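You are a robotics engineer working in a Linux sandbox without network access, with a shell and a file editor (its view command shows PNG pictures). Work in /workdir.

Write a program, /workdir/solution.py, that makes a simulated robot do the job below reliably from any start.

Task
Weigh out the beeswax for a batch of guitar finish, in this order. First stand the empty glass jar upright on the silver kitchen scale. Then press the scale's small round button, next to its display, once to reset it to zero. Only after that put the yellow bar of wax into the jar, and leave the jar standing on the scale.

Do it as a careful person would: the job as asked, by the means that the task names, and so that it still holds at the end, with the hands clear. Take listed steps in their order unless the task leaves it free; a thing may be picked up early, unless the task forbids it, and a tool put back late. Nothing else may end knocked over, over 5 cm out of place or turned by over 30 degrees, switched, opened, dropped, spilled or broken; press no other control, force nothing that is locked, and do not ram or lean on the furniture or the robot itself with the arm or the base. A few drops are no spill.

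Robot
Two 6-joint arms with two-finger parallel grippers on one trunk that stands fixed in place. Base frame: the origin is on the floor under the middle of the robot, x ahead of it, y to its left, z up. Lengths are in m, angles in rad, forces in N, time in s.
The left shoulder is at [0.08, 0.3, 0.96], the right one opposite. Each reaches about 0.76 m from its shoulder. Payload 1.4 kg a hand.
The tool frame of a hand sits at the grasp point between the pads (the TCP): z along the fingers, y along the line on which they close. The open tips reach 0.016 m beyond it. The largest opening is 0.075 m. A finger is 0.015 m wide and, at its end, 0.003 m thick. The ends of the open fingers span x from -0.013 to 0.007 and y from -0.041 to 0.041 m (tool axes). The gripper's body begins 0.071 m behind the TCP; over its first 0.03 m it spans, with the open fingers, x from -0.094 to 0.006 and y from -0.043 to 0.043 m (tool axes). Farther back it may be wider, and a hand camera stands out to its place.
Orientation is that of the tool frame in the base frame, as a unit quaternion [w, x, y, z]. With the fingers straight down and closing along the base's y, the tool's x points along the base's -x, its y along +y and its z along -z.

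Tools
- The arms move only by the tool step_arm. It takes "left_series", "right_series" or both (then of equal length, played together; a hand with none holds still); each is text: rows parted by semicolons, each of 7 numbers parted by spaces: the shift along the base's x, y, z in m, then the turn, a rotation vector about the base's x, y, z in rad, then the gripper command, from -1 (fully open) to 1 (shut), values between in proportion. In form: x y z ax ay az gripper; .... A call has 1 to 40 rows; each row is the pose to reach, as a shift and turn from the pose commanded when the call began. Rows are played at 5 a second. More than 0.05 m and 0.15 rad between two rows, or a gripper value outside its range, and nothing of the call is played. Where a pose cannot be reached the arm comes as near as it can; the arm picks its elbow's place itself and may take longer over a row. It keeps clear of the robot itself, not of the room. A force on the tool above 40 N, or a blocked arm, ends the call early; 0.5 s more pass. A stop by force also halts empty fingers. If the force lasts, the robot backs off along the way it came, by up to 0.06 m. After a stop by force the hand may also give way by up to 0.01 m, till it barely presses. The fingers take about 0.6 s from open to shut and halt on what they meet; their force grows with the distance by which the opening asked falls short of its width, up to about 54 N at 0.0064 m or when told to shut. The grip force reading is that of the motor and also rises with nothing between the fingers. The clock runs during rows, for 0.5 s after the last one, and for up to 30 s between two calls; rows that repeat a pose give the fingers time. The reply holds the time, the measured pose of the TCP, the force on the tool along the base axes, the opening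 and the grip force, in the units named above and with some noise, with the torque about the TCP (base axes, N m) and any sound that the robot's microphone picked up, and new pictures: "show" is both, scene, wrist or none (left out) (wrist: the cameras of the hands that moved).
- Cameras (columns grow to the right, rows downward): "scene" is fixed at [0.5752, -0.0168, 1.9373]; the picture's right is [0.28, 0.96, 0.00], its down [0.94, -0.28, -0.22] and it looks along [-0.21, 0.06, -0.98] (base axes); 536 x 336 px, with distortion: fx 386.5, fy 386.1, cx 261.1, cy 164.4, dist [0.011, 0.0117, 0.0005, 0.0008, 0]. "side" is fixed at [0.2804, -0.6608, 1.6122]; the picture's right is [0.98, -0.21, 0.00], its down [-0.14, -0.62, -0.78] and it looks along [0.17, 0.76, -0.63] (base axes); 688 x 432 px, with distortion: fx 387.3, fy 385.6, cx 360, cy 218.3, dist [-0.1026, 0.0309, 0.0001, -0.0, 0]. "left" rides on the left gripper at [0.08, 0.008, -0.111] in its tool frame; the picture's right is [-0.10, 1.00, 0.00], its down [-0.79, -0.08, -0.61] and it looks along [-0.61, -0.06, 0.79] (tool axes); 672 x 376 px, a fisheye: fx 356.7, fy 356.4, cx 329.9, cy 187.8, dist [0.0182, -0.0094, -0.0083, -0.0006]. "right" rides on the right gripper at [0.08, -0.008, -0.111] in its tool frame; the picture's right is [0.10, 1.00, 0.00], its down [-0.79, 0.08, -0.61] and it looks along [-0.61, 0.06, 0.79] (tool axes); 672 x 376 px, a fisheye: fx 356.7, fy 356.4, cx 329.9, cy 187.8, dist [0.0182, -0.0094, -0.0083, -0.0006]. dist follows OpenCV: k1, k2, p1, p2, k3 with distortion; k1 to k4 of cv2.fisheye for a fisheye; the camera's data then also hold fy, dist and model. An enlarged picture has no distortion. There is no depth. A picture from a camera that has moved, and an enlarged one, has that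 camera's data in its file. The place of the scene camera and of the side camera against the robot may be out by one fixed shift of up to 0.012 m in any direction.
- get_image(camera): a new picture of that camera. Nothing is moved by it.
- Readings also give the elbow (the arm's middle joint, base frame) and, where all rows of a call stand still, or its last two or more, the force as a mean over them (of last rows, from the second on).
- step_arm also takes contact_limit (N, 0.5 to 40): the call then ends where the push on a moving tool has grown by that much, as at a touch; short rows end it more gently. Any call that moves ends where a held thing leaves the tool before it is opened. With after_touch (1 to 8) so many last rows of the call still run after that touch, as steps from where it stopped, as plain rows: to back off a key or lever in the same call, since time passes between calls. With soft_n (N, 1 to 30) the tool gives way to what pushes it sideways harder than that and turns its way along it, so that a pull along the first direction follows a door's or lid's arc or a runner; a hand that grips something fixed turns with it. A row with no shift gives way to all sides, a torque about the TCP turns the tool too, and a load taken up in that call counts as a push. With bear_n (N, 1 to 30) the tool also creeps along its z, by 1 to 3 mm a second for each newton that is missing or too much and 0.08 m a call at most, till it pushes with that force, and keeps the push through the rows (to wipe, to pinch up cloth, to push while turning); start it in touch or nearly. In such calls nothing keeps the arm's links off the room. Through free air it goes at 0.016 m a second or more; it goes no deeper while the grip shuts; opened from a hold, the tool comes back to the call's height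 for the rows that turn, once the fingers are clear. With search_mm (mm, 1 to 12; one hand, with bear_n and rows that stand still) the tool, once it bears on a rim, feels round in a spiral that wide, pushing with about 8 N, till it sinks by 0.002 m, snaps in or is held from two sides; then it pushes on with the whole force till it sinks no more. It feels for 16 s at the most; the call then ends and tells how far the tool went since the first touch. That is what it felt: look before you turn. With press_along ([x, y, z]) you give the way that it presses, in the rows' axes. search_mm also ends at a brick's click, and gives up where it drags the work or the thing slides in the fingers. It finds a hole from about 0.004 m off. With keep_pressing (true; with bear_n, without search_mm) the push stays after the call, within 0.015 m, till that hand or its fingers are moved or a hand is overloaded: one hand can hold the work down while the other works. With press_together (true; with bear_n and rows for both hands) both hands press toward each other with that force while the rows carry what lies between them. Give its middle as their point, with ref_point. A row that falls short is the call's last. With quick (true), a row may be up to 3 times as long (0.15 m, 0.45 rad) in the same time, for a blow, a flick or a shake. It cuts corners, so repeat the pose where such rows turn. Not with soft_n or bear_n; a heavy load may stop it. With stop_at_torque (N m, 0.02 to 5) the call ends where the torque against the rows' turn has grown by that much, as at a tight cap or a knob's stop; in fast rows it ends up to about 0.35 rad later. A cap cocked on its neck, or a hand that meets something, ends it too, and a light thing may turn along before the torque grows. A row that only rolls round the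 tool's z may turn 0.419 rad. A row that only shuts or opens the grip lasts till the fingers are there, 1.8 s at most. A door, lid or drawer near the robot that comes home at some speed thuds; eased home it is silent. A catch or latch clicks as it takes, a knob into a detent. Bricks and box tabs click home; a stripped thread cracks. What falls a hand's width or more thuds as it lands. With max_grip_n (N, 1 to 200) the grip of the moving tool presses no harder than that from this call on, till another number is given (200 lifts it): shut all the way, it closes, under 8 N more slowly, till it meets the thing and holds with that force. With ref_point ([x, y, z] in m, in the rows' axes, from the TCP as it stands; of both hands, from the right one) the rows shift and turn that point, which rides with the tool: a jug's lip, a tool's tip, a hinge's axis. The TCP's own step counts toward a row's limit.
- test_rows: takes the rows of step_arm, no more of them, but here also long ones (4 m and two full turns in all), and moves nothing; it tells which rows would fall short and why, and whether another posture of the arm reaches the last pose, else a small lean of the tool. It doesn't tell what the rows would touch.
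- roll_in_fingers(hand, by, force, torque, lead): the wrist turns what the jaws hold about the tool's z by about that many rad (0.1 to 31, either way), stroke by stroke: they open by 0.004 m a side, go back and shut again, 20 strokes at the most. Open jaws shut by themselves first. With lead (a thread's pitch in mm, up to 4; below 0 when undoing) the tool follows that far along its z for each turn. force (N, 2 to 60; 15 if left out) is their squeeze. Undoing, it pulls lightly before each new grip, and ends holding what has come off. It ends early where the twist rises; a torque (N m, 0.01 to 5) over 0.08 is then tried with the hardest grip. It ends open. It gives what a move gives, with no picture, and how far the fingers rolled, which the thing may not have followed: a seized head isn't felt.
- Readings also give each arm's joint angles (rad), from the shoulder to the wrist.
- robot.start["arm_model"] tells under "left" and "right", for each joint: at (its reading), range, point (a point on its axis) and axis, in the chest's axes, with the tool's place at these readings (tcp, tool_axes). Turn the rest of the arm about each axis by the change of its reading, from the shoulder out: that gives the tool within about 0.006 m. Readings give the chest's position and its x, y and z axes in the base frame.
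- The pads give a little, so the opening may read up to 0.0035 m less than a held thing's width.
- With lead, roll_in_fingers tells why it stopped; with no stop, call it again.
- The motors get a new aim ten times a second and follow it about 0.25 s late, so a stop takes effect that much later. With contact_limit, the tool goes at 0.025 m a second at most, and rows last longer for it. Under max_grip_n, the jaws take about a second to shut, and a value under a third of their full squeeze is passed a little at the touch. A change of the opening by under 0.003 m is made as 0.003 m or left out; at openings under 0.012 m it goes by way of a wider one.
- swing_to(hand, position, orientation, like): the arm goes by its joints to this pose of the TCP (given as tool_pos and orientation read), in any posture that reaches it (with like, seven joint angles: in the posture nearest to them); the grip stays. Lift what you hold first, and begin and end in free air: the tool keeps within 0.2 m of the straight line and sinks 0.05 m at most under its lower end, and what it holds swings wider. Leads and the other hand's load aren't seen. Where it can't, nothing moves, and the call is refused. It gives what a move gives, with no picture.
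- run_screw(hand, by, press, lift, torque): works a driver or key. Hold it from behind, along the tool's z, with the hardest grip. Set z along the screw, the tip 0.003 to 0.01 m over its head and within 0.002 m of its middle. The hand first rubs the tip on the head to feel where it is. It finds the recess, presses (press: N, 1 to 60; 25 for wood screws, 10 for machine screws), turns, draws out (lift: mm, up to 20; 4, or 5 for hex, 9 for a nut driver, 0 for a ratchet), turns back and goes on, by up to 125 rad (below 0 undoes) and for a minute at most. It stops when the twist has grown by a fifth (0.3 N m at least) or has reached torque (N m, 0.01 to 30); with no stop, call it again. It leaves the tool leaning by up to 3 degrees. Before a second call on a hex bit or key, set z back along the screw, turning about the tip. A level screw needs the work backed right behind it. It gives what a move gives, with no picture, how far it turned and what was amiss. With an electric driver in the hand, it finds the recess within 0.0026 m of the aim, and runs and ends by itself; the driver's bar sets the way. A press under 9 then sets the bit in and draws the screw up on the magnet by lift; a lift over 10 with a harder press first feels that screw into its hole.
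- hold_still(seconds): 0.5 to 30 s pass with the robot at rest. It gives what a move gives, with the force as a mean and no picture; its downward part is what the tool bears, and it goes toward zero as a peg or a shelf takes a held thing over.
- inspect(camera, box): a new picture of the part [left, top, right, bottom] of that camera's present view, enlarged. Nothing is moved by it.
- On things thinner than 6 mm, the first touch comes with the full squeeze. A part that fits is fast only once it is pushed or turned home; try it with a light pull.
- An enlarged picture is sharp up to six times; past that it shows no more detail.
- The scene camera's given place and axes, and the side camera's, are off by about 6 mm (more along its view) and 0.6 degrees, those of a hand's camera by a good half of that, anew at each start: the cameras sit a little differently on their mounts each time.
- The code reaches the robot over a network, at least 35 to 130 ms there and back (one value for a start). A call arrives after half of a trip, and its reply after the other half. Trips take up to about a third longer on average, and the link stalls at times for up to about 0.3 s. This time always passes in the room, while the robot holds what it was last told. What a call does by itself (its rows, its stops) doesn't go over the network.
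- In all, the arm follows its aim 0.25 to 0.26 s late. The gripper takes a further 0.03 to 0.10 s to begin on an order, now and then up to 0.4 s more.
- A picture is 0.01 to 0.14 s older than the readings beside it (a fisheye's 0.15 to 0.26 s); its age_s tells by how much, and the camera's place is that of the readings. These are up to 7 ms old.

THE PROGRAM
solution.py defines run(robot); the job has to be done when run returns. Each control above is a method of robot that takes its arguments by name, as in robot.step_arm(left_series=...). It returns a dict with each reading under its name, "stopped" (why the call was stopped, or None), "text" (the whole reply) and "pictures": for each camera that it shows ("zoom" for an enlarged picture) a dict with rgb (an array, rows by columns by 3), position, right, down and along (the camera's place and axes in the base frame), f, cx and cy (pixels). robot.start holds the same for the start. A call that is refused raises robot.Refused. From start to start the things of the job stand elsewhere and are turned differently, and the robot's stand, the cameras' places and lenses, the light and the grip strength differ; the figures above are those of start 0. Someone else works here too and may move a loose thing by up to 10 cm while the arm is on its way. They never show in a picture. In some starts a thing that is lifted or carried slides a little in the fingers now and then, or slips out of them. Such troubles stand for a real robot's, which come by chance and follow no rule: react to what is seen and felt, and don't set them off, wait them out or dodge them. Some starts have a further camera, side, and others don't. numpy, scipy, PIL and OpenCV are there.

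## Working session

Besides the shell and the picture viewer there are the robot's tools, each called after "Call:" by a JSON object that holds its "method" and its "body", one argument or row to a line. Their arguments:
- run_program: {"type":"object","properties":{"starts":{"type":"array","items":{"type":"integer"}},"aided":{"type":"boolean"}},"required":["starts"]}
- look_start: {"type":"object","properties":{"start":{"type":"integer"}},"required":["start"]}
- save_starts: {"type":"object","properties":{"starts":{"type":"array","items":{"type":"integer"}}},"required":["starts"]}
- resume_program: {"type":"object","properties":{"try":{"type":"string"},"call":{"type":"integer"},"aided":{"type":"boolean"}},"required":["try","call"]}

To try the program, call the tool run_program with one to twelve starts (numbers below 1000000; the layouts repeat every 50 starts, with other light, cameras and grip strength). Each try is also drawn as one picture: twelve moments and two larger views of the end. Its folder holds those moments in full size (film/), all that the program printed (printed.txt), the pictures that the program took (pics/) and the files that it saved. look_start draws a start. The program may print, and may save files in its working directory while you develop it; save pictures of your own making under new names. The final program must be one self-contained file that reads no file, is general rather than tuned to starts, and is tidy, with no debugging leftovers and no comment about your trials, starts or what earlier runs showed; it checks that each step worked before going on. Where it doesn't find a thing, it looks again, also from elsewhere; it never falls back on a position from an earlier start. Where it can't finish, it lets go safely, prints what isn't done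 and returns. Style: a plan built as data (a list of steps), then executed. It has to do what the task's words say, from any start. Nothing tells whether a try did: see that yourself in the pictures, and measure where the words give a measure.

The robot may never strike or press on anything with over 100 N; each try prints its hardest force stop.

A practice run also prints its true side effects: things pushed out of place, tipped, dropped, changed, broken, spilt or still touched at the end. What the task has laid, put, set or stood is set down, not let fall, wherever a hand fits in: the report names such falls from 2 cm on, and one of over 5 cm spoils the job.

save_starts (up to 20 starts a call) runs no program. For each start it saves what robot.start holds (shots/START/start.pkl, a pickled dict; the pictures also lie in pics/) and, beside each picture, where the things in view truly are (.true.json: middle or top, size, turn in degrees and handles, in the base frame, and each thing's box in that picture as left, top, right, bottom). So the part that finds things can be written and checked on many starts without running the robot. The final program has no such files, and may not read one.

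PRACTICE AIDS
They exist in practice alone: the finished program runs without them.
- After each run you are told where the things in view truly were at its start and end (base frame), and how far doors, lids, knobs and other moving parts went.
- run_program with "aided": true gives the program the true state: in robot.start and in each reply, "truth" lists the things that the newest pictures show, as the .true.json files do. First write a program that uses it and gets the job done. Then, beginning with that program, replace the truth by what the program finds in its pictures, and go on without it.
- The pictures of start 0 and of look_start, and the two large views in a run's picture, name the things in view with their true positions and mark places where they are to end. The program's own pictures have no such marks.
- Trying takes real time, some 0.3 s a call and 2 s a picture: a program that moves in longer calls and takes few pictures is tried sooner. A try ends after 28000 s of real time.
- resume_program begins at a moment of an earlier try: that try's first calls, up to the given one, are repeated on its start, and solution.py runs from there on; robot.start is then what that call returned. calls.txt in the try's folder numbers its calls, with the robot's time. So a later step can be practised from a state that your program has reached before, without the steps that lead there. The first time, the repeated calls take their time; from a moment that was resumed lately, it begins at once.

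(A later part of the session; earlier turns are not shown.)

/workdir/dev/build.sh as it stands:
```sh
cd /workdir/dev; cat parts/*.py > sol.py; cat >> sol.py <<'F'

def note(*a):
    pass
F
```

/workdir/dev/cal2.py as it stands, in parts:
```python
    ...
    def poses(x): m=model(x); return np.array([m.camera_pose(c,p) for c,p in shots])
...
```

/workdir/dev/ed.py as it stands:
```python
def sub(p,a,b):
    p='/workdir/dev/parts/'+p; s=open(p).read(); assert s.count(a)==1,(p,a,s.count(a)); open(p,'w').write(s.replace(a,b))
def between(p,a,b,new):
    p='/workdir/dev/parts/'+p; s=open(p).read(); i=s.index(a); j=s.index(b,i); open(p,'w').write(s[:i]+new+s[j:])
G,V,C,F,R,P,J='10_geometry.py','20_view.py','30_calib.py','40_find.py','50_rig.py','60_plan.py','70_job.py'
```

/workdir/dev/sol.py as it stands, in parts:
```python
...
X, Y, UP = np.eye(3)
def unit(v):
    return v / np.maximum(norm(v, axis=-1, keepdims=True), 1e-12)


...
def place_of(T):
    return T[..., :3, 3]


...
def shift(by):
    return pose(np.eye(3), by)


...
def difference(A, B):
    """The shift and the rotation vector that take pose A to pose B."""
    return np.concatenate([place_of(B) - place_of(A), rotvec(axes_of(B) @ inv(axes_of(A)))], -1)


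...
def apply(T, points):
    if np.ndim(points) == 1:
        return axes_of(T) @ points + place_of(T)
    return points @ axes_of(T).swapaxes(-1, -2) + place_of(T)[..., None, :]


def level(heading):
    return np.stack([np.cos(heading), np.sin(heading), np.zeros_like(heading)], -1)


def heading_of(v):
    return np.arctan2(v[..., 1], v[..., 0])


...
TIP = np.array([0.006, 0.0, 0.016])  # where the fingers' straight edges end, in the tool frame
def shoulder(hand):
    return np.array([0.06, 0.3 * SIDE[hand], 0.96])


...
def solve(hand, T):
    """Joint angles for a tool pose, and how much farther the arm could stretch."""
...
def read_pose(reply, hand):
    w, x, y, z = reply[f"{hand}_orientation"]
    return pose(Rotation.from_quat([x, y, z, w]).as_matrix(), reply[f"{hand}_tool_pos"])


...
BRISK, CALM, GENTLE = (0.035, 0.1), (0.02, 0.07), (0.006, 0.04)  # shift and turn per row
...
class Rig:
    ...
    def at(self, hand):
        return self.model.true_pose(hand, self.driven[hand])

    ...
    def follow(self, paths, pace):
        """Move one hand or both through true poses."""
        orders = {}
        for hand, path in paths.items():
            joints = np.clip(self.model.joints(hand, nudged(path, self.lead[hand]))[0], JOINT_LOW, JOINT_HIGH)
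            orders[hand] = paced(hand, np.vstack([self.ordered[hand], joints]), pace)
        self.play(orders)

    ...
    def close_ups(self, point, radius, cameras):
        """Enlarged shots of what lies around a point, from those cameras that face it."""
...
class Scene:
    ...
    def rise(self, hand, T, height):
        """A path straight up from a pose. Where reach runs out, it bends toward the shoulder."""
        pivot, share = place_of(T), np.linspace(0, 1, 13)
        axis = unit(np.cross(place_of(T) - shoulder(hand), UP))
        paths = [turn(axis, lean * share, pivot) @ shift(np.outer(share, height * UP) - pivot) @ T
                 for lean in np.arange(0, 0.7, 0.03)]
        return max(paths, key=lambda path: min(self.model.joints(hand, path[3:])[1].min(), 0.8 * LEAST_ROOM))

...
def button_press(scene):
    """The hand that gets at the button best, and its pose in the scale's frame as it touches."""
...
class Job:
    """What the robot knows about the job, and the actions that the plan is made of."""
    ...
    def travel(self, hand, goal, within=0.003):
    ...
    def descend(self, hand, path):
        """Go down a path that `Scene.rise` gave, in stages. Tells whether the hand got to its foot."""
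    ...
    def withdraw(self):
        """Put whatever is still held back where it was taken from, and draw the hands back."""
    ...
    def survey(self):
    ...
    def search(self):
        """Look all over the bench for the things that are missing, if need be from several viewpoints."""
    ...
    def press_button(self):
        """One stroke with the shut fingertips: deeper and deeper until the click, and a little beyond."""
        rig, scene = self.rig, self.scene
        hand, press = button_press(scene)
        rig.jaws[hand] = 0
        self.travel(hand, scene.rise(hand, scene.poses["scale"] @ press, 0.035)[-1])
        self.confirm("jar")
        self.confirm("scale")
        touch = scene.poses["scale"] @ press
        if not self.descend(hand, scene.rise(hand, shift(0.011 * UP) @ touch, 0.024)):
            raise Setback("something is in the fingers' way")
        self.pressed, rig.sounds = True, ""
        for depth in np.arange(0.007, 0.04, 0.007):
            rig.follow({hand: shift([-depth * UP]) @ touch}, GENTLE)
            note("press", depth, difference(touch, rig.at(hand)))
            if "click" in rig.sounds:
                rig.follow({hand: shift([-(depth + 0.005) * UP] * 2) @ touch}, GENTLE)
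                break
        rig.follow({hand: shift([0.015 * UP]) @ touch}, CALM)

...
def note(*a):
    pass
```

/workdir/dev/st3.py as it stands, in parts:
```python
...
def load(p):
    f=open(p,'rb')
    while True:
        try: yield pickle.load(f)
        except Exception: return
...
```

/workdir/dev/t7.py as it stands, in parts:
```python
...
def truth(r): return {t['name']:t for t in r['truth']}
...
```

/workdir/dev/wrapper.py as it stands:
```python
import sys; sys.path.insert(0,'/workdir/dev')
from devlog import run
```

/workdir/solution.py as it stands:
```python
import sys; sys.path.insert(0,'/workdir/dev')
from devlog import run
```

```bash
cd /workdir; cat dev/parts/10_geometry.py; grep -n "BUTTON" dev/parts/*.py; cat dev/devlog.py
```

```text
"""Weigh out beeswax: jar onto the scale, tare once, wax into the jar.

The robot first calibrates its arms and cameras on the grain of the bench. The jar is wider than the
gripper opens, so it is carried by its wall. The bar only fits into the jar lengthwise, so it is
stood on end on the bench, taken again by its top and lowered in.

Poses are 4 x 4 matrices in the base frame, and most functions also take whole stacks of them.
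Lengths are in m, angles in rad, forces in N.
"""
import itertools
import re
from collections import Counter, defaultdict, namedtuple

import cv2
import numpy as np
from numpy.linalg import inv, norm
from scipy.optimize import least_squares
from scipy.spatial.transform import Rotation

# ------------------------------------------------------------------------------ the things

BENCH, PLATE, PLATE_THICKNESS = 0.900, 0.918, 0.004

# The jar's frame lies in the middle of its underside, the bar's in its centre.
JAR_RADIUS, JAR_BORE, JAR_HEIGHT, JAR_FLOOR = 0.038, 0.0345, 0.110, 0.003
WAX_HALF, WAX_ROUNDING = np.array([0.035, 0.0225, 0.0125]), 0.0055

# The scale's frame lies in the middle of its plate, with x pointing away from the display.
SCALE_HALF, SCALE_CORNER = np.array([0.110, 0.085]), 0.020
DISPLAY_AT, DISPLAY_HALF = np.array([-0.086, 0.0, 0.0]), np.array([0.012, 0.030])
BUTTON_AT, BUTTON_RADIUS = np.array([-0.086, -0.055, 0.003]), 0.009


class Setback(Exception):
    """An attempt didn't work out; the step may look again and retry."""


# ------------------------------------------------------------------------------ geometry

X, Y, UP = np.eye(3)


def unit(v):
    return v / np.maximum(norm(v, axis=-1, keepdims=True), 1e-12)


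def rot(vector):
    return Rotation.from_rotvec(vector).as_matrix()


def rotvec(matrix):
    return Rotation.from_matrix(matrix).as_rotvec()


def pose(axes, place):
    T = np.zeros(np.broadcast_shapes(np.shape(axes)[:-2], np.shape(place)[:-1]) + (4, 4))
    T[..., :3, :3], T[..., :3, 3], T[..., 3, 3] = axes, place, 1
    return T


def axes_of(T):
    return T[..., :3, :3]


def place_of(T):
    return T[..., :3, 3]


def turn(axis, angle, place=(0, 0, 0)):
    return pose(rot(np.multiply.outer(angle, axis)), place)


def shift(by):
    return pose(np.eye(3), by)


def nudged(T, by):
    """The pose moved by a shift and a rotation vector, both in the base's axes."""
    return pose(rot(by[..., 3:]) @ axes_of(T), place_of(T) + by[..., :3])


def difference(A, B):
    """The shift and the rotation vector that take pose A to pose B."""
    return np.concatenate([place_of(B) - place_of(A), rotvec(axes_of(B) @ inv(axes_of(A)))], -1)


def sizes(steps):
    """The lengths of the shift and of the turn in pose differences."""
    return norm(np.reshape(steps, (*np.shape(steps)[:-1], 2, 3)), axis=-1)


def alike(A, B, distance, angle):
    return (sizes(difference(A, B)) < (distance, angle)).all()


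def straight(A, B, count):
    return nudged(A, np.outer(np.linspace(0, 1, count), difference(A, B)))


def apply(T, points):
    if np.ndim(points) == 1:
        return axes_of(T) @ points + place_of(T)
    return points @ axes_of(T).swapaxes(-1, -2) + place_of(T)[..., None, :]


def level(heading):
    return np.stack([np.cos(heading), np.sin(heading), np.zeros_like(heading)], -1)


def heading_of(v):
    return np.arctan2(v[..., 1], v[..., 0])


def aim(place, heading, lean, roll=0.0):
    """A tool pose whose fingers point `lean` away from straight down, toward `heading`."""
    return turn(UP, heading, place) @ turn(Y, np.pi - lean) @ turn(UP, roll)


def grid(*axes):
    return np.stack(np.meshgrid(*axes, indexing="ij"), -1).reshape(-1, len(axes))


def span(half, step):
    count = int(round(half / step))
    return np.arange(-count, count + 1) * step


def box_distance(points, half, rounding=0.0):
    """Signed distance from a box that is centred on the origin."""
    d = np.abs(points) - half + rounding
    return norm(np.maximum(d, 0), axis=-1) + np.minimum(d.max(-1), 0) - rounding


def soften(errors, tolerance):
    """Residuals whose squares grow only slowly beyond the tolerance."""
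    size = np.maximum(norm(errors, axis=-1, keepdims=True), 1e-12)
    return (errors / size * np.sqrt(np.log1p((size / tolerance) ** 2))).ravel()


# ------------------------------------------------------------------------------ kinematics

SIDE = {"left": 1, "right": -1}
JOINT_LOW = np.array([-2.58, -1.536, 0.035, -1.536, 0.035, -2.059])
JOINT_HIGH = np.array([3.02, 2.059, 3.054, 1.536, 3.107, 2.059])
UPPER_ARM, FOREARM, WRIST = 0.264, np.array([-0.06, 0.0, 0.245]), 0.074
SHOULDER_OUT, HAND = 0.02, np.array([0.044, 0.0, 0.1665])
OPEN = 0.075
TIP = np.array([0.006, 0.0, 0.016])  # where the fingers' straight edges end, in the tool frame


def shoulder(hand):
    return np.array([0.06, 0.3 * SIDE[hand], 0.96])


def frames(hand, q):
    """The frames of the six joints, and last of the tool."""
    s, q = SIDE[hand], np.transpose(q)
    links = [turn(UP, -s * q[0], shoulder(hand)), turn(Y, q[1], SHOULDER_OUT * X),
             turn(Y, q[2], UPPER_ARM * UP), turn(Y, q[3], FOREARM),
             turn(X, -s * (q[4] - np.pi / 2), WRIST * UP), turn(UP, -s * q[5]), shift(HAND)]
    return list(itertools.accumulate(links, np.matmul))


def solve(hand, T):
    """Joint angles for a tool pose, and how much farther the arm could stretch."""
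    s, forearm = SIDE[hand], norm(FOREARM)
    wrist = apply(T, -HAND) - shoulder(hand)
    yaw = heading_of(wrist)
    R = np.moveaxis(turn(UP, -yaw) @ T, (-2, -1), (0, 1))
    pitch = np.arctan2(R[0, 2], R[2, 2]) % (2 * np.pi)
    out = norm(wrist[..., :2], axis=-1) - SHOULDER_OUT - WRIST * np.sin(pitch)
    up = wrist[..., 2] - WRIST * np.cos(pitch)
    cosine = (out ** 2 + up ** 2 - UPPER_ARM ** 2 - forearm ** 2) / (2 * UPPER_ARM * forearm)
    bend = np.arccos(np.clip(cosine, -1, 0.995))
    lift = np.arctan2(out, up) - np.arctan2(np.sin(bend), UPPER_ARM / forearm + np.cos(bend))
    elbow = bend + np.arctan2(-FOREARM[0], FOREARM[2])
    q = [-s * yaw, lift, elbow, pitch - lift - elbow,
         np.pi / 2 + s * np.arcsin(np.clip(R[1, 2], -1, 1)), -s * np.arctan2(R[1, 0], R[1, 1])]
    return np.transpose(q), UPPER_ARM + forearm - np.hypot(out, up)


def levers(hand, q):
    """The lever with which the hand's weight turns each joint."""
    F = frames(hand, q)
    weight = apply(F[5], 0.08 * UP)
    return np.transpose([np.cross(weight - place_of(joint), axes_of(joint) @ axis)[..., 2]
                         for joint, axis in zip(F, [UP, Y, Y, Y, -SIDE[hand] * X, UP])])


def finger_corners(side, opening, back):
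    """The corners of a finger's cross-sections, `back` behind its tip, in the tool frame."""
    width = np.interp(back, [0, 0.045, 0.057, 0.068], [0.011, 0.051, 0.066, 0.099])
    thickness = np.interp(back, [0, 0.028, 0.07], [0.003, 0.0075, 0.023])
    return np.vstack([TIP + np.column_stack([-a * width, side * (opening / 2 + b * thickness), -back])
                      for a in (0, 1) for b in (0, 1)])


def read_pose(reply, hand):
    w, x, y, z = reply[f"{hand}_orientation"]
    return pose(Rotation.from_quat([x, y, z, w]).as_matrix(), reply[f"{hand}_tool_pos"])


dev/parts/10_geometry.py:31:BUTTON_AT, BUTTON_RADIUS = np.array([-0.086, -0.055, 0.003]), 0.009
dev/parts/40_find.py:26:             ring(BUTTON_RADIUS, 2 * count)]
dev/parts/40_find.py:27:    places = [-0.001 * UP, DISPLAY_AT, BUTTON_AT - 0.0015 * UP]
dev/parts/60_plan.py:237:    presses = aim(BUTTON_AT - 0.002 * level(heading), heading, lean) @ shift(-TIP)
"""Development harness: logs the program's notes and the truth to files."""
import pickle,numpy as np,time,traceback
import sol
np.set_printoptions(precision=1,suppress=True,linewidth=220)
NAMES=dict(scale='kitchen scale',jar='brush jar',wax='beeswax bar')
class Spy:
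    def __init__(s,robot): s.r=robot; s.start=robot.start; s.Refused=robot.Refused; s.truth={}; s.n=0
    def __getattr__(s,k):
        def f(**kw):
            s.n+=1; r=getattr(s.r,k)(**kw)
            for t in r.get('truth',None) or []: s.truth[t['name']]=t
            return r
        return f
def short(T): return f"{sol.place_of(T)*1000}"
def run(robot,main=None):
    spy=Spy(robot); f=open('log.txt','w'); pk=open('log.pkl','wb')
    def note(kind,*a):
        if kind=='call':
            r,orders,opt=a; s=f"t={r['clock']}"
            for h in orders:
                T=sol.read_pose(r,h); e=(sol.solve(h,T)[0]-orders[h][-1])*1000
                s+=f" {h[0]} n{len(orders[h])} {short(T)} dq{e} F{np.array(r.get(h+'_mean force',r[h+'_wrist_force']))} w{r[h+'_grip_width']*1000:.1f} g{r[h+'_finger_force']}"
            extra={k:v for k,v in r.items() if not k.startswith(('left','right','chest')) and k not in('clock','text','pictures','truth','stopped')}
            s+=f" {opt or ''} {r['stopped'] or ''} {extra or ''}"
            a=({k:v for k,v in r.items() if k!='pictures'},orders,opt)
        elif kind=='shots': s=' '.join(x.camera for x in a[0]); a=([tuple(x) for x in a[0]],)
        elif kind in('spot','held'):
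            t=spy.truth.get(NAMES[a[0]]); T=a[3]; mid=sol.apply(T,sol.THINGS[a[0]].middle)
            s=f"{a[0]} {a[2] if kind=='spot' else ''} {'ok' if a[4] else 'NO'} at {mid*1000} moved {sol.difference(a[1],T)*([1000]*3+[57.3]*3)} up {np.degrees(np.arccos(np.abs(T[2,:3]).max().clip(0,1))):.1f}"
            if t: s+=f" | err {(mid-t['centre'])*1000} tilt {t.get('tilt')} foot {t.get('foot_top_z')}"
        elif kind=='carry': s=f"{a[0].hand} cost {a[0].cost:.1f} w {a[0].width}"; a=(tuple(a[0]),)
        elif kind=='goal': s=f"{short(a[0])} {a[1:]}"
        elif kind=='press': s=f"{a[0]*1000:.1f} {a[1]*1000} {spy.truth.get('kitchen scale tare button',{}).get('now')}"
        elif kind in('model',): s=''
        elif kind=='display': s=str(a[1:])
        elif kind=='calibration': s=f"{a[0]} {a[1]:.2f}"
        else:
            with np.printoptions(precision=3): s=' '.join(str(np.round(x,3) if isinstance(x,float) else x) for x in a)
            if kind=='settle': s=str(a[0])
        print(f"[{spy.n}] {kind} {s}",file=f,flush=True); pickle.dump((kind,spy.n,a,dict(spy.truth)),pk); pk.flush()
    sol.note=note
    pickle.dump(('start',0,(robot.start,),{}),pk)
    try: (main or sol.run)(spy)
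    except Exception: traceback.print_exc(file=f); f.flush(); raise
```

```bash
cd /workdir/dev; cat > r13.py <<'E'
import pickle,sys,glob,numpy as np
import sol
from sol import *
np.set_printoptions(precision=1,suppress=True,linewidth=200)
out=[]
for r in sorted(sum((glob.glob(f'../runs/{p}_*') for p in sys.argv[1:]),[])):
    try: f=open(r+'/log.pkl','rb')
    except: continue
    calls=[];pr=[]
    while True:
        try: k,n,a,t=pickle.load(f)
        except EOFError: break
        if k=='call': calls.append((n,a,t))
        if k=='press': pr.append((n,a))
        if pr and k=='route': break
    if not pr: continue
    n0=pr[0][0]; seq=[c for c in calls if n0-1<=c[0]<=pr[-1][0]+1]
    hand=list(seq[0][1][1])[0]
    T0=read_pose(seq[0][1][0],hand); z=T0[:3,2]; lean=np.arccos(-z[2]); h=level(heading_of(z)); s=np.cross(UP,h)
    rad=unit((place_of(T0)-shoulder(hand))*[1,1,0])
    line=f"{r[8:]:14s} {hand[0]} lean {lean:.2f} rel {np.degrees(np.arcsin(np.cross(rad,h)[2])):5.0f} reach {norm(place_of(T0)-shoulder(hand)):.2f}"
    for n,a,t in seq[1:]:
        T=read_pose(a[0],hand); d=(apply(T,TIP)-apply(T0,TIP))*1000
        line+=f" | {d@h:5.1f} {d@s:4.1f} {d[2]:5.1f} b{1000*t.get('kitchen scale tare button',{}).get('now',np.nan):.1f}{'*' if a[0].get('heard') else ' '}"
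    print(line)
    out.append((r,hand,[(solve(hand,read_pose(a[0],hand))[0],a[1][hand][-1],a[0][hand+'_wrist_force'],t.get('kitchen scale tare button',{}).get('now',np.nan)) for n,a,t in seq]))
pickle.dump(out,open('/tmp/press.pkl','wb'))
E
python r13.py 015 016 019 020 021
```

```text
015_start50    r lean 0.54 rel   -11 reach 0.46 |   1.1 -0.5 -12.5 b2.0* |   1.2 -0.7 -13.0 b2.0 
015_start52    r lean 0.52 rel    -3 reach 0.38 |   1.3  0.5 -13.8 b1.6* |   1.3  0.3 -14.9 b2.0 
015_start54    r lean 0.66 rel    25 reach 0.48 |   1.0 -0.1 -14.5 b1.4* |   1.0 -0.2 -15.4 b2.0 
015_start56    r lean 0.51 rel    11 reach 0.48 |  -0.2  0.2 -12.9 b1.4* |   0.0  0.2 -14.0 b2.0 
015_start58    r lean 0.64 rel     9 reach 0.49 |   1.2  0.1 -14.3 b2.0* |   1.4  0.2 -14.9 b2.0 
015_start61    r lean 0.46 rel    -8 reach 0.39 |   1.0  0.8 -12.5 b2.0* |   0.9  1.3 -12.9 b2.0 
015_start65    l lean 0.73 rel    14 reach 0.50 |   1.6 -1.1 -13.2 b0.3  |   4.6 -1.1 -14.6 b1.5* |   6.3 -2.4 -15.4 b2.0 
015_start67    r lean 0.51 rel     5 reach 0.44 |   0.8 -0.3 -14.2 b1.7* |   1.0  0.1 -14.9 b2.0 
015_start70    r lean 0.74 rel    15 reach 0.51 |   1.2  1.0 -13.8 b0.7* |   2.8  0.9 -15.2 b2.0 
015_start73    r lean 0.67 rel     2 reach 0.51 |   1.6  0.5 -13.6 b1.3* |   3.0  0.4 -14.3 b1.7 
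015_start74    r lean 0.52 rel    17 reach 0.44 |  -0.7 -0.5 -15.1 b2.0* |  -0.4 -0.6 -15.8 b2.0 
015_start78    r lean 0.67 rel    20 reach 0.50 |   0.2 -1.0 -12.7 b0.8* |   0.4 -0.2 -14.2 b2.0 
016_start113   r lean 0.72 rel    -4 reach 0.49 |   0.2  0.6 -13.8 b1.4* |   0.6  0.5 -14.8 b2.0 
016_start119   r lean 0.55 rel    12 reach 0.41 |   0.2  0.1 -15.5 b1.3* |   0.5  0.0 -16.8 b2.0 
016_start51    r lean 0.49 rel    -9 reach 0.41 |  -1.2 -0.0 -13.3 b1.4* |  -1.1 -0.1 -14.5 b2.0 
016_start53    r lean 0.71 rel    13 reach 0.51 |   0.6 -0.1 -14.8 b1.8* |   1.9 -0.5 -14.7 b1.4 
016_start55    r lean 0.48 rel    31 reach 0.37 |   0.8 -0.0 -11.5 b1.9* |   0.8 -0.2 -12.0 b2.0 
016_start57    r lean 0.49 rel    32 reach 0.44 |   2.3 -1.3 -12.5 b0.6  |   2.4 -1.1 -14.1 b2.0* |   2.3 -1.5 -14.5 b2.0 
016_start60    r lean 0.58 rel     6 reach 0.45 |   1.4 -0.5 -11.3 b0.1  |   2.3 -0.8 -13.3 b1.9* |   5.4 -1.1 -13.3 b1.6 
016_start62    r lean 0.44 rel     6 reach 0.43 |   0.9  0.3 -13.3 b1.6* |   0.7  0.2 -14.2 b2.0 
016_start68    r lean 0.58 rel     6 reach 0.47 |  -0.1  0.3 -13.7 b1.2* |   0.1  0.3 -14.8 b2.0 
016_start77    r lean 0.67 rel    14 reach 0.51 |   2.8 -0.3 -10.6 b0.5  |   4.7 -0.7 -12.4 b1.9* |   7.2 -1.1 -13.1 b2.0 
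016_start79    r lean 0.55 rel     5 reach 0.47 |   0.8  0.3 -13.0 b2.0* |   0.8  0.5 -13.5 b2.0 
020_start103   r lean 0.71 rel    15 reach 0.50 |   2.7 -0.8 -13.9 b1.1* |   3.6 -1.1 -15.3 b2.0 
020_start105   r lean 0.50 rel    19 reach 0.37 |   0.1 -0.9 -12.8 b2.0* |   0.3 -0.4 -13.1 b2.0 
020_start109   r lean 0.58 rel    13 reach 0.47 |  -1.3  0.3 -13.4 b2.0* |  -1.4 -0.1 -14.1 b2.0 
020_start11    r lean 0.41 rel    -8 reach 0.39 |  -0.3 -0.7 -13.7 b1.7* |  -0.2 -0.0 -14.2 b2.0 
020_start113   r lean 0.72 rel    -3 reach 0.49 |   1.7  0.6 -14.6 b1.5* |   1.7  0.8 -15.7 b2.0 
020_start114   r lean 0.74 rel     4 reach 0.56 |   2.8 -1.5 -11.3 b0.6* |   4.0 -0.5 -12.9 b1.7 
020_start115   l lean 0.73 rel    14 reach 0.50 |   1.8 -0.7 -14.0 b1.3* |   3.4 -0.7 -15.3 b2.0 
020_start116   r lean 0.45 rel    15 reach 0.43 |  -1.7  1.1 -11.2 b2.0* |  -1.7  0.5 -11.6 b2.0 
020_start117   r lean 0.55 rel     4 reach 0.44 |   0.3  0.1 -14.9 b2.0* |   0.4  0.2 -15.3 b2.0 
020_start118   r lean 0.58 rel     5 reach 0.47 |   0.8  0.5 -13.9 b0.8  |   0.9  0.1 -15.4 b2.0* |   1.0  0.3 -15.8 b2.0 
020_start126   r lean 0.59 rel    -2 reach 0.47 |   1.5 -0.1 -13.5 b2.0* |   1.5  0.1 -13.7 b2.0 
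020_start28    r lean 0.67 rel    20 reach 0.50 |   0.2  0.0 -14.2 b1.9* |   0.2 -0.4 -14.7 b2.0 
021_start114   r lean 0.80 rel     3 reach 0.56 |   5.7 -0.5 -10.7 b-0.0  |   9.8 -0.1 -11.5 b0.6* |  12.3 -0.0 -13.0 b0.8 
021_start120   r lean 0.67 rel    15 reach 0.51 |   1.3  0.2 -12.9 b1.8* |   2.6  0.1 -13.0 b2.0 
021_start121   r lean 0.69 rel     9 reach 0.53 |   2.5 -0.1 -12.0 b0.2  |   5.0 -0.5 -14.4 b1.9* |   7.3 -0.8 -14.6 b2.0 
021_start122   l lean 0.68 rel    31 reach 0.49 |   0.3 -0.7 -12.3 b2.0* |   0.8 -0.8 -12.5 b2.0 
021_start123   r lean 0.61 rel    13 reach 0.51 |   1.2  0.4 -11.6 b2.0* |   1.3  0.4 -11.8 b2.0 
021_start124   r lean 0.52 rel    18 reach 0.44 |   0.4  1.0 -13.0 b2.0* |   0.4  0.6 -13.2 b2.0 
021_start125   r lean 0.67 rel    12 reach 0.49 |   0.7  0.6 -15.7 b1.8* |   0.7  0.3 -16.2 b2.0 
021_start127   r lean 0.62 rel    14 reach 0.51 |   1.8 -0.7 -13.7 b1.3* |   2.7 -1.2 -14.8 b2.0 
021_start128   r lean 0.68 rel     9 reach 0.50 |   0.5 -0.5 -15.7 b1.2* |   1.9 -0.3 -16.5 b2.0 
021_start129   r lean 0.56 rel     5 reach 0.47 |   0.7  1.1 -15.0 b1.2* |   0.8  0.4 -16.1 b2.0 
021_start164   r lean 0.75 rel     4 reach 0.56 |   2.1 -0.4 -12.8 b-0.0  |   4.9 -0.2 -15.0 b1.9* |   8.8 -0.5 -14.0 b0.5 
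021_start214   r lean 0.75 rel     3 reach 0.56 |   1.8 -0.5 -10.2 b0.2  |   4.2 -0.8 -10.5 b0.6* |   6.5 -0.3 -12.1 b1.6 
```

```bash
cd /workdir/dev; cat > /tmp/e.py <<'E'
import sys; sys.path.insert(0,'/workdir/dev')
from ed import *
sub(J,'''        """One stroke with the shut fingertips: deeper and deeper until the click, and a little beyond."""
''','''        """One stroke with the shut fingertips: deeper and deeper until the click, and a little beyond.

        The stroke slants toward the shoulder, or the soft wrist would let the tips skid off the button.
        """
''')
sub(J,'''        self.pressed, rig.sounds = True, ""
        for depth in np.arange(0.007, 0.04, 0.007):
            rig.follow({hand: shift([-depth * UP]) @ touch}, GENTLE)
            note("press", depth, difference(touch, rig.at(hand)))
            if "click" in rig.sounds:
                rig.follow({hand: shift([-(depth + 0.005) * UP] * 2) @ touch}, GENTLE)
                break
''','''        way = 0.45 * level(heading_of(shoulder(hand) - place_of(touch))) - UP
        stroke = shift(np.outer(np.arange(0, 0.05, 0.008), way)) @ touch
        self.pressed, rig.sounds = True, ""
        for stage in range(len(stroke) - 1):
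            clicked = "click" in rig.sounds
            rig.follow({hand: stroke[stage:stage + 2]}, GENTLE)
            note("press", 0.008 * (stage + 1), difference(touch, rig.at(hand)))
            if clicked:
                break
''')
E
python /tmp/e.py; sh build.sh; sed -i 's/pr\[-1\]\[0\]+1\]/pr[-1][0]+(r[8:11]<"022")]/' r13.py; cp wrapper.py ../solution.py; grep -n "def press_button" -A28 sol.py; df -h /workdir | tail -1
```

```text
1279:    def press_button(self):
1280-        """One stroke with the shut fingertips: deeper and deeper until the click, and a little beyond.
1281-
1282-        The stroke slants toward the shoulder, or the soft wrist would let the tips skid off the button.
1283-        """
1284-        rig, scene = self.rig, self.scene
1285-        hand, press = button_press(scene)
1286-        rig.jaws[hand] = 0
1287-        self.travel(hand, scene.rise(hand, scene.poses["scale"] @ press, 0.035)[-1])
1288-        self.confirm("jar")
1289-        self.confirm("scale")
1290-        touch = scene.poses["scale"] @ press
1291-        if not self.descend(hand, scene.rise(hand, shift(0.011 * UP) @ touch, 0.024)):
1292-            raise Setback("something is in the fingers' way")
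1293-        way = 0.45 * level(heading_of(shoulder(hand) - place_of(touch))) - UP
1294-        stroke = shift(np.outer(np.arange(0, 0.05, 0.008), way)) @ touch
1295-        self.pressed, rig.sounds = True, ""
1296-        for stage in range(len(stroke) - 1):
1297-            clicked = "click" in rig.sounds
1298-            rig.follow({hand: stroke[stage:stage + 2]}, GENTLE)
1299-            note("press", 0.008 * (stage + 1), difference(touch, rig.at(hand)))
1300-            if clicked:
1301-                break
1302-        rig.follow({hand: shift([0.015 * UP]) @ touch}, CALM)
1303-
1304-    # -- the plan's checks
1305-
1306-    def calibrated(self):
1307-        return self.scene is not None
/dev/vda        252G   30G   52G  36% /
```

Call:
{"method": "run_program", "body": {
  "starts": [114,164,214,264,171,165,160,177,161,166,172,163],
  "aided": true
}}

```text
start 114: the program ran to its end; ended at 265 s after 335 calls; force stops 0; side effects: none; picture: runs/022_start114/film.png
truly, at the start (base frame, m): brush jar middle [0.552, 0.167, 0.955], turned -51.0 degrees; kitchen scale middle [0.668, -0.021, 0.909], turned -88.0 degrees; kitchen scale tare button middle [0.584, -0.079, 0.919], slid to -0.0 (shut 0.0, open 0.002); beeswax bar middle [0.445, -0.208, 0.912], turned -155.0 degrees; pencil middle [0.73, 0.257, 0.904], turned -82.0 degrees
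truly, at the end (base frame, m): brush jar middle [0.637, -0.023, 0.973], turned -44.0 degrees; kitchen scale middle [0.668, -0.021, 0.909], turned -88.0 degrees; kitchen scale tare button middle [0.584, -0.079, 0.919], slid to -0.0 (shut 0.0, open 0.002); beeswax bar middle [0.631, -0.025, 0.957], turned -165.0 degrees
truly, parts that move: kitchen scale tare button slides from 0 (shut) to 2 (open) mm: -0 at the start, -0 to 2 on the way, -0 at the end; bevel locking knob turns from 0 (shut) to 120 (open) degrees: 0 at the start, 0 to 0 on the way, 0 at the end
Done: the jar stands on the zeroed scale, with the wax in it.

start 164: the program ran to its end; ended at 248 s after 343 calls; force stops 0; side effects: none; picture: runs/022_start164/film.png
truly, at the start (base frame, m): brush jar middle [0.552, 0.167, 0.955], turned -51.0 degrees; kitchen scale middle [0.668, -0.021, 0.909], turned -88.0 degrees; kitchen scale tare button middle [0.584, -0.079, 0.919], slid to -0.0 (shut 0.0, open 0.002); beeswax bar middle [0.445, -0.208, 0.912], turned -155.0 degrees; pencil middle [0.73, 0.257, 0.904], turned -82.0 degrees
truly, at the end (base frame, m): brush jar middle [0.64, -0.023, 0.973], turned -46.0 degrees; kitchen scale middle [0.668, -0.021, 0.909], turned -88.0 degrees; kitchen scale tare button middle [0.584, -0.079, 0.919], slid to -0.0 (shut 0.0, open 0.002); beeswax bar middle [0.636, -0.022, 0.957], turned 174.0 degrees
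truly, parts that move: kitchen scale tare button slides from 0 (shut) to 2 (open) mm: -0 at the start, -0 to 2 on the way, -0 at the end; bevel locking knob turns from 0 (shut) to 120 (open) degrees: 0 at the start, 0 to 0 on the way, 0 at the end; bevel tongue turns from 0 (shut) to 175 (open) degrees: 9 at the start, 9 to 9 on the way, 9 at the end
Done: the jar stands on the zeroed scale, with the wax in it.

start 214: the program ran to its end; ended at 330 s after 429 calls; force stops 0; side effects: none; picture: runs/022_start214/film.png
truly, at the start (base frame, m): brush jar middle [0.552, 0.167, 0.955], turned -51.0 degrees; kitchen scale middle [0.668, -0.021, 0.909], turned -88.0 degrees; kitchen scale tare button middle [0.584, -0.079, 0.919], slid to -0.0 (shut 0.0, open 0.002); beeswax bar middle [0.445, -0.208, 0.912], turned -155.0 degrees; pencil middle [0.73, 0.257, 0.904], turned -82.0 degrees
truly, at the end (base frame, m): brush jar middle [0.642, -0.028, 0.973], turned -79.0 degrees; kitchen scale middle [0.668, -0.021, 0.909], turned -88.0 degrees; kitchen scale tare button middle [0.584, -0.079, 0.919], slid to -0.0 (shut 0.0, open 0.002); beeswax bar middle [0.641, -0.027, 0.957], turned 153.0 degrees
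truly, parts that move: kitchen scale tare button slides from 0 (shut) to 2 (open) mm: -0 at the start, -0 to 2 on the way, -0 at the end; bevel locking knob turns from 0 (shut) to 120 (open) degrees: 0 at the start, 0 to 0 on the way, 0 at the end; bevel tongue turns from 0 (shut) to 175 (open) degrees: 9 at the start, 9 to 9 on the way, 9 at the end
Done: the jar stands on the zeroed scale, with the wax in it.

start 264: the program ran to its end; ended at 254 s after 342 calls; force stops 0; side effects: none; picture: runs/022_start264/film.png
truly, at the start (base frame, m): brush jar middle [0.552, 0.167, 0.955], turned -51.0 degrees; kitchen scale middle [0.668, -0.021, 0.909], turned -88.0 degrees; kitchen scale tare button middle [0.584, -0.079, 0.919], slid to -0.0 (shut 0.0, open 0.002); beeswax bar middle [0.445, -0.208, 0.912], turned -155.0 degrees; pencil middle [0.73, 0.257, 0.904], turned -82.0 degrees
truly, at the end (base frame, m): brush jar middle [0.638, -0.032, 0.973], turned -101.0 degrees; kitchen scale middle [0.668, -0.021, 0.909], turned -88.0 degrees; kitchen scale tare button middle [0.584, -0.079, 0.919], slid to -0.0 (shut 0.0, open 0.002); beeswax bar middle [0.636, -0.034, 0.957], turned -155.0 degrees
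truly, parts that move: kitchen scale tare button slides from 0 (shut) to 2 (open) mm: -0 at the start, -0 to 2 on the way, -0 at the end
Done: the jar stands on the zeroed scale, with the wax in it.

start 171: the program ran to its end; ended at 251 s after 362 calls; force stops 0; side effects: none; picture: runs/022_start171/film.png
truly, at the start (base frame, m): brush jar middle [0.537, 0.3, 0.955], turned -84.0 degrees; kitchen scale middle [0.636, -0.038, 0.909], turned -82.0 degrees; kitchen scale tare button middle [0.559, -0.105, 0.919], slid to -0.0 (shut 0.0, open 0.002); beeswax bar middle [0.567, -0.206, 0.912], turned 26.0 degrees; pencil middle [0.73, 0.207, 0.904], turned -82.0 degrees; try square middle [0.762, 0.483, 0.908], turned -88.0 degrees; eraser middle [0.75, 0.35, 0.906], turned -70.0 degrees
truly, at the end (base frame, m): brush jar middle [0.615, -0.042, 0.973], turned -134.0 degrees; kitchen scale middle [0.636, -0.038, 0.909], turned -82.0 degrees; kitchen scale tare button middle [0.559, -0.105, 0.919], slid to -0.0 (shut 0.0, open 0.002); beeswax bar middle [0.614, -0.041, 0.957], turned -22.0 degrees
truly, parts that move: kitchen scale tare button slides from 0 (shut) to 2 (open) mm: -0 at the start, -0 to 2 on the way, -0 at the end
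Done: the jar stands on the zeroed scale, with the wax in it.

start 165: the program ran to its end; ended at 236 s after 344 calls; force stops 0; side effects: none; picture: runs/022_start165/film.png
truly, at the start (base frame, m): brush jar middle [0.635, 0.254, 0.955], turned -43.0 degrees; kitchen scale middle [0.575, 0.028, 0.909], turned -113.0 degrees; kitchen scale tare button middle [0.474, 0.011, 0.919], slid to -0.0 (shut 0.0, open 0.002); beeswax bar middle [0.713, -0.2, 0.912], turned -125.0 degrees; pencil middle [0.78, 0.207, 0.904], turned -82.0 degrees; try square middle [0.812, 0.483, 0.908], turned -88.0 degrees; eraser middle [0.8, 0.35, 0.906], turned -70.0 degrees
truly, at the end (base frame, m): brush jar middle [0.564, 0.018, 0.973], turned -49.0 degrees; kitchen scale middle [0.575, 0.028, 0.909], turned -113.0 degrees; kitchen scale tare button middle [0.474, 0.011, 0.919], slid to -0.0 (shut 0.0, open 0.002); beeswax bar middle [0.566, 0.019, 0.957], turned 6.0 degrees
truly, parts that move: kitchen scale tare button slides from 0 (shut) to 2 (open) mm: -0 at the start, -0 to 2 on the way, -0 at the end
Done: the jar stands on the zeroed scale, with the wax in it.

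start 160: the program ran to its end; ended at 285 s after 397 calls; force stops 0; side effects: none; picture: runs/022_start160/film.png
truly, at the start (base frame, m): brush jar middle [0.484, 0.204, 0.955], turned -154.0 degrees; kitchen scale middle [0.57, -0.1, 0.909], turned -90.0 degrees; kitchen scale tare button middle [0.484, -0.155, 0.919], slid to -0.0 (shut 0.0, open 0.002); beeswax bar middle [0.525, -0.248, 0.912], turned 70.0 degrees; try square middle [0.712, 0.383, 0.908], turned -88.0 degrees; eraser middle [0.7, 0.25, 0.906], turned -70.0 degrees; pencil middle [0.68, 0.107, 0.904], turned -82.0 degrees
truly, at the end (base frame, m): brush jar middle [0.565, -0.1, 0.973], turned 171.0 degrees; kitchen scale middle [0.57, -0.1, 0.909], turned -90.0 degrees; kitchen scale tare button middle [0.484, -0.155, 0.919], slid to -0.0 (shut 0.0, open 0.002); beeswax bar middle [0.565, -0.099, 0.957], turned -65.0 degrees
truly, parts that move: kitchen scale tare button slides from 0 (shut) to 2 (open) mm: -0 at the start, -0 to 2 on the way, -0 at the end
Setback (stand the wax on end): stopped in row 5 (right hand): the held thing left the tool; the commanded pose is now the measured one
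Done: the jar stands on the zeroed scale, with the wax in it.

start 177: the program ran to its end; ended at 258 s after 371 calls; force stops 0; side effects: none; picture: runs/022_start177/film.png
truly, at the start (base frame, m): brush jar middle [0.497, 0.233, 0.955], turned -155.0 degrees; kitchen scale middle [0.577, 0.04, 0.909], turned -83.0 degrees; kitchen scale tare button middle [0.499, -0.025, 0.919], slid to -0.0 (shut 0.0, open 0.002); beeswax bar middle [0.47, -0.172, 0.912], turned -91.0 degrees; pencil middle [0.68, 0.257, 0.904], turned -82.0 degrees; eraser middle [0.7, 0.4, 0.906], turned -70.0 degrees; try square middle [0.712, 0.533, 0.908], turned -88.0 degrees
truly, at the end (base frame, m): brush jar middle [0.56, 0.028, 0.973], turned -170.0 degrees; kitchen scale middle [0.577, 0.04, 0.909], turned -83.0 degrees; kitchen scale tare button middle [0.499, -0.025, 0.919], slid to -0.0 (shut 0.0, open 0.002); beeswax bar middle [0.562, 0.031, 0.957], turned 47.0 degrees
truly, parts that move: kitchen scale tare button slides from 0 (shut) to 2 (open) mm: -0 at the start, -0 to 2 on the way, -0 at the end
Done: the jar stands on the zeroed scale, with the wax in it.

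start 161: the program ran to its end; ended at 320 s after 400 calls; force stops 0; side effects: none; picture: runs/022_start161/film.png
truly, at the start (base frame, m): brush jar middle [0.508, 0.128, 0.955], turned -56.0 degrees; kitchen scale middle [0.53, -0.141, 0.909], turned -110.0 degrees; kitchen scale tare button middle [0.43, -0.163, 0.919], slid to -0.0 (shut 0.0, open 0.002); beeswax bar middle [0.544, -0.37, 0.912], turned -180.0 degrees; try square middle [0.762, 0.433, 0.908], turned -88.0 degrees; eraser middle [0.75, 0.3, 0.906], turned -70.0 degrees; pencil middle [0.73, 0.157, 0.904], turned -82.0 degrees
truly, at the end (base frame, m): brush jar middle [0.53, -0.14, 0.973], turned -57.0 degrees; kitchen scale middle [0.53, -0.141, 0.909], turned -110.0 degrees; kitchen scale tare button middle [0.43, -0.163, 0.919], slid to -0.0 (shut 0.0, open 0.002); beeswax bar middle [0.533, -0.14, 0.957], turned 13.0 degrees
truly, parts that move: kitchen scale tare button slides from 0 (shut) to 2 (open) mm: -0 at the start, -0 to 2 on the way, -0 at the end
Setback (stand the wax on end): stopped in row 1 (right hand): the held thing left the tool; the commanded pose is now the measured one
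Done: the jar stands on the zeroed scale, with the wax in it.

start 166: the program ran to its end; ended at 233 s after 342 calls; force stops 0; side effects: none; picture: runs/022_start166/film.png
truly, at the start (base frame, m): brush jar middle [0.547, 0.201, 0.955], turned -18.0 degrees; kitchen scale middle [0.497, -0.006, 0.909], turned -72.0 degrees; kitchen scale tare button middle [0.432, -0.084, 0.919], slid to -0.0 (shut 0.0, open 0.002); beeswax bar middle [0.534, -0.256, 0.912], turned -130.0 degrees; pencil middle [0.73, 0.207, 0.904], turned -82.0 degrees; try square middle [0.762, 0.483, 0.908], turned -88.0 degrees; eraser middle [0.75, 0.35, 0.906], turned -70.0 degrees
truly, at the end (base frame, m): brush jar middle [0.499, -0.007, 0.973], turned -15.0 degrees; kitchen scale middle [0.497, -0.006, 0.909], turned -72.0 degrees; kitchen scale tare button middle [0.432, -0.084, 0.919], slid to -0.0 (shut 0.0, open 0.002); beeswax bar middle [0.502, -0.006, 0.957], turned 14.0 degrees
truly, parts that move: kitchen scale tare button slides from 0 (shut) to 2 (open) mm: -0 at the start, -0 to 2 on the way, -0 at the end
Done: the jar stands on the zeroed scale, with the wax in it.

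start 172: the program ran to its end; ended at 246 s after 352 calls; force stops 0; side effects: none; picture: runs/022_start172/film.png
truly, at the start (base frame, m): brush jar middle [0.579, 0.342, 0.955], turned 50.0 degrees; kitchen scale middle [0.552, 0.073, 0.909], turned -92.0 degrees; kitchen scale tare button middle [0.464, 0.021, 0.919], slid to -0.0 (shut 0.0, open 0.002); beeswax bar middle [0.481, -0.196, 0.912], turned -55.0 degrees; pencil middle [0.73, 0.257, 0.904], turned -82.0 degrees
truly, at the end (base frame, m): brush jar middle [0.542, 0.07, 0.973], turned 49.0 degrees; kitchen scale middle [0.552, 0.073, 0.909], turned -92.0 degrees; kitchen scale tare button middle [0.464, 0.021, 0.919], slid to -0.0 (shut 0.0, open 0.002); beeswax bar middle [0.543, 0.071, 0.957], turned -125.0 degrees
truly, parts that move: kitchen scale tare button slides from 0 (shut) to 2 (open) mm: -0 at the start, -0 to 1.1 on the way, -0 at the end
Done: the jar stands on the zeroed scale, with the wax in it.

start 163: the program ran to its end; ended at 246 s after 347 calls; force stops 0; side effects: none; picture: runs/022_start163/film.png
truly, at the start (base frame, m): brush jar middle [0.644, 0.277, 0.955], turned -171.0 degrees; kitchen scale middle [0.568, 0.017, 0.909], turned -94.0 degrees; kitchen scale tare button middle [0.478, -0.032, 0.919], slid to -0.0 (shut 0.0, open 0.002); beeswax bar middle [0.624, -0.345, 0.912], turned -138.0 degrees; try square middle [0.762, 0.433, 0.908], turned -88.0 degrees; eraser middle [0.75, 0.3, 0.906], turned -70.0 degrees; pencil middle [0.73, 0.157, 0.904], turned -82.0 degrees
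truly, at the end (base frame, m): brush jar middle [0.552, 0.013, 0.973], turned -177.0 degrees; kitchen scale middle [0.568, 0.017, 0.909], turned -94.0 degrees; kitchen scale tare button middle [0.478, -0.032, 0.919], slid to -0.0 (shut 0.0, open 0.002); beeswax bar middle [0.55, 0.013, 0.957], turned -177.0 degrees
truly, parts that move: kitchen scale tare button slides from 0 (shut) to 2 (open) mm: -0 at the start, -0 to 2 on the way, -0 at the end; bevel tongue turns from 0 (shut) to 175 (open) degrees: 9 at the start, 9 to 9 on the way, 9 at the end
Done: the jar stands on the zeroed scale, with the wax in it.
```

```bash
cd /workdir/dev; python r13.py 022; grep -n -B12 -A6 "heard" ../runs/022_start172/log.txt | cut -c1-190
```

```text
022_start114   r lean 0.75 rel     3 reach 0.56 |   1.7  0.4 -12.3 b2.0* |   4.1  0.1 -12.1 b1.2 
022_start160   r lean 0.54 rel    17 reach 0.45 |   0.2  0.5 -13.8 b2.0* |  -0.1  0.8 -13.8 b2.0 
022_start161   r lean 0.46 rel    -7 reach 0.39 |  -0.1 -0.2 -14.9 b2.0* |   0.0 -0.6 -15.3 b2.0 
022_start163   r lean 0.67 rel    -4 reach 0.49 |   0.2  0.6 -13.8 b2.0* |   0.1  0.8 -14.2 b2.0 
022_start164   r lean 0.75 rel     4 reach 0.56 |  -0.3  0.2 -14.8 b1.3* |  -0.2 -0.3 -15.7 b2.0 
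022_start165   l lean 0.68 rel    14 reach 0.50 |  -0.3 -1.2 -13.4 b2.0* |  -0.3 -1.0 -13.8 b2.0 
022_start166   r lean 0.45 rel    15 reach 0.42 |  -0.2 -0.3 -11.1 b2.0* |  -0.1 -0.1 -11.8 b2.0 
022_start171   r lean 0.69 rel    -3 reach 0.53 |  -0.4  0.3 -13.7 b2.0* |  -0.3  0.3 -14.1 b2.0 
022_start172   r lean 0.57 rel    -7 reach 0.51 |   0.4  0.8 -11.1 b0.4* |   0.6 -0.0 -12.2 b1.1 
022_start177   r lean 0.66 rel     2 reach 0.51 |   0.6  0.9 -13.6 b2.0* |   0.8  1.0 -14.1 b2.0 
022_start214   r lean 0.75 rel     3 reach 0.56 |   2.0 -0.7 -13.9 b1.8* |   2.7 -0.5 -14.2 b2.0 
022_start264   r lean 0.80 rel     3 reach 0.56 |   5.9 -0.1 -10.4 b0.6* |   8.8 -0.7 -11.8 b2.0 
148-[171] call t=116.3 r n3 [464.4  17.5 964.1] dq[ -4.2  -5.5 -16.6  18.7   2.6   0.5] F[0.5 0.7 2.7] w0.0 g39.4   
149-[171] settle [-2.8 -0.1 -5.8 -0.1  0.1  0.2]
150-[172] call t=117.1 r n1 [463.   17.2 954.3] dq[-4.1 -1.4  0.5  1.9  5.8  2.8] F[7.1 4.1 2.7] w0.0 g39.4   
151-[172] settle [-1.6  0.5  4.1  0.2 -0.1  0.3]
152-[173] call t=118.0 r n1 [461.5  18.4 953.2] dq[-2.5  4.   4.  -2.3  4.7  2.9] F[-1.6 -1.8 -1.9] w0.0 g39.6   
153-[173] settle [-0.1 -0.7  5.2  0.2 -0.3  0. ]
154-[174] call t=118.7 r n1 [460.6  17.7 953. ] dq[-2.5  8.3  7.4 -1.9  2.5  2.6] F[ 0.6  0.2 -1.1] w0.0 g39.4   
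155-[174] settle [ 1.  -0.3  5.4  0.3 -0.5 -0.1]
156-[175] call t=119.5 r n1 [461.6  18.3 956.5] dq[-1.7 13.9 -3.6  5.5  2.7  2.1] F[1.4 1.9 0. ] w0.0 g39.3   
157-[175] settle [-0.1 -0.8  1.9  0.2 -0.3 -0.1]
158-[176] call t=120.7 r n3 [461.5  18.1 946.5] dq[ -2.1  13.2 -10.3  13.    2.5   1.8] F[3.3 3.4 1.5] w0.0 g39.2   
159-[176] settle [ 0.  -0.6 -0.1  0.2 -0.3 -0.1]
160:[177] call t=122.0 r n4 [461.1  18.7 935.3] dq[ -1.    2.5 -15.1   3.4   2.5   2.2] F[4.8 2.6 2.6] w0.0 g39.5   {'heard': 'click'}
161-[177] press 8.0 [ -0.3   0.8   0.   11.8 -14.3   2.5] 0.0004
162-[178] call t=123.0 r n2 [461.4  17.9 934.1] dq[ -3.   -6.1 -20.6  -3.5   1.7   2. ] F[4.6 3.4 4. ] w0.0 g39.2   
163-[178] press 16.0 [ -0.6   0.7  -1.1  25.3 -30.2   3.1] 0.0011
164-[179] call t=124.0 r n2 [461.   18.2 956. ] dq[ -1.6 -11.9  16.1 -11.5   1.4   2. ] F[-5.7 -4.4 -3.4] w0.0 g39.2   
165-[180] call t=128.7 r n21 [ 458.3   14.  1080.2] dq[ 0.2 -5.2 -1.9  1.5  2.4  2.1] F[-4.2 -4.  -4.2] w0.0 g39.4   
166-[180] route [   14.    14.    14.    14.    14.    14.    14. -1000.]
```

```bash
cd /workdir/dev; grep -n "BACKLASH =" sol.py; cat > exp_press.py <<'E'
import sol,numpy as np,cv2
from sol import *
def main(robot):
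    job=Job(robot); job.survey(); job.search(); rig,scene=job.rig,job.scene
    hand,press=button_press(scene); rig.jaws[hand]=0; tiles=[]
    for slant,depth in [(0.45,0.022),(0.65,0.022),(0.85,0.022),(0.45,0.03),(0.65,0.03),(0.85,0.03)]:
        job.travel(hand, scene.rise(hand, scene.poses["scale"] @ press, 0.035)[-1])
        touch=scene.poses["scale"]@press
        job.descend(hand, scene.rise(hand, shift(0.011*UP)@touch, 0.024))
        T0=read_pose(rig.reply,hand); h=level(heading_of(T0[:3,2]))
        way=slant*level(heading_of(shoulder(hand)-place_of(touch)))-UP
        rig.sounds=''
        rig.follow({hand: shift(np.outer([0,depth],way))@touch},GENTLE)
        d=(apply(read_pose(rig.reply,hand),TIP)-apply(T0,TIP))*1000; F=rig.reply[hand+'_wrist_force']
        s=rig.close_ups(apply(touch,TIP),0.022,[hand])[0]
        b=1000*robot.truth.get('kitchen scale tare button',{}).get('now',np.nan)
        im=cv2.resize(np.ascontiguousarray(s.picture['rgb'][...,::-1]),(200,200)); cv2.putText(im,f"{slant} {depth} b{b:.1f}",(2,14),0,0.5,(0,0,255),1); tiles.append(im)
        s1=rig.sounds; rig.sounds=''
        rig.follow({hand: shift([0.015*UP])@touch},CALM)
        print(f"s{slant} d{depth} {d@h:5.1f} {d[2]:5.1f} b{b:.1f} Fz{F[2]} {s1}|{rig.sounds}")
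        job.withdraw()
    cv2.imwrite('tiles.png',np.hstack(tiles))
E
cat > ../solution.py <<'E'
import sys; sys.path.insert(0,'/workdir/dev')
import devlog, exp_press
def run(robot): devlog.run(robot, exp_press.main)
E
grep -n "^Shot" sol.py
```

```text
295:BACKLASH = np.array([0.0021, 0, 0, 0, 0, 0.0006])
205:Shot = namedtuple("Shot", "camera picture joints")
```

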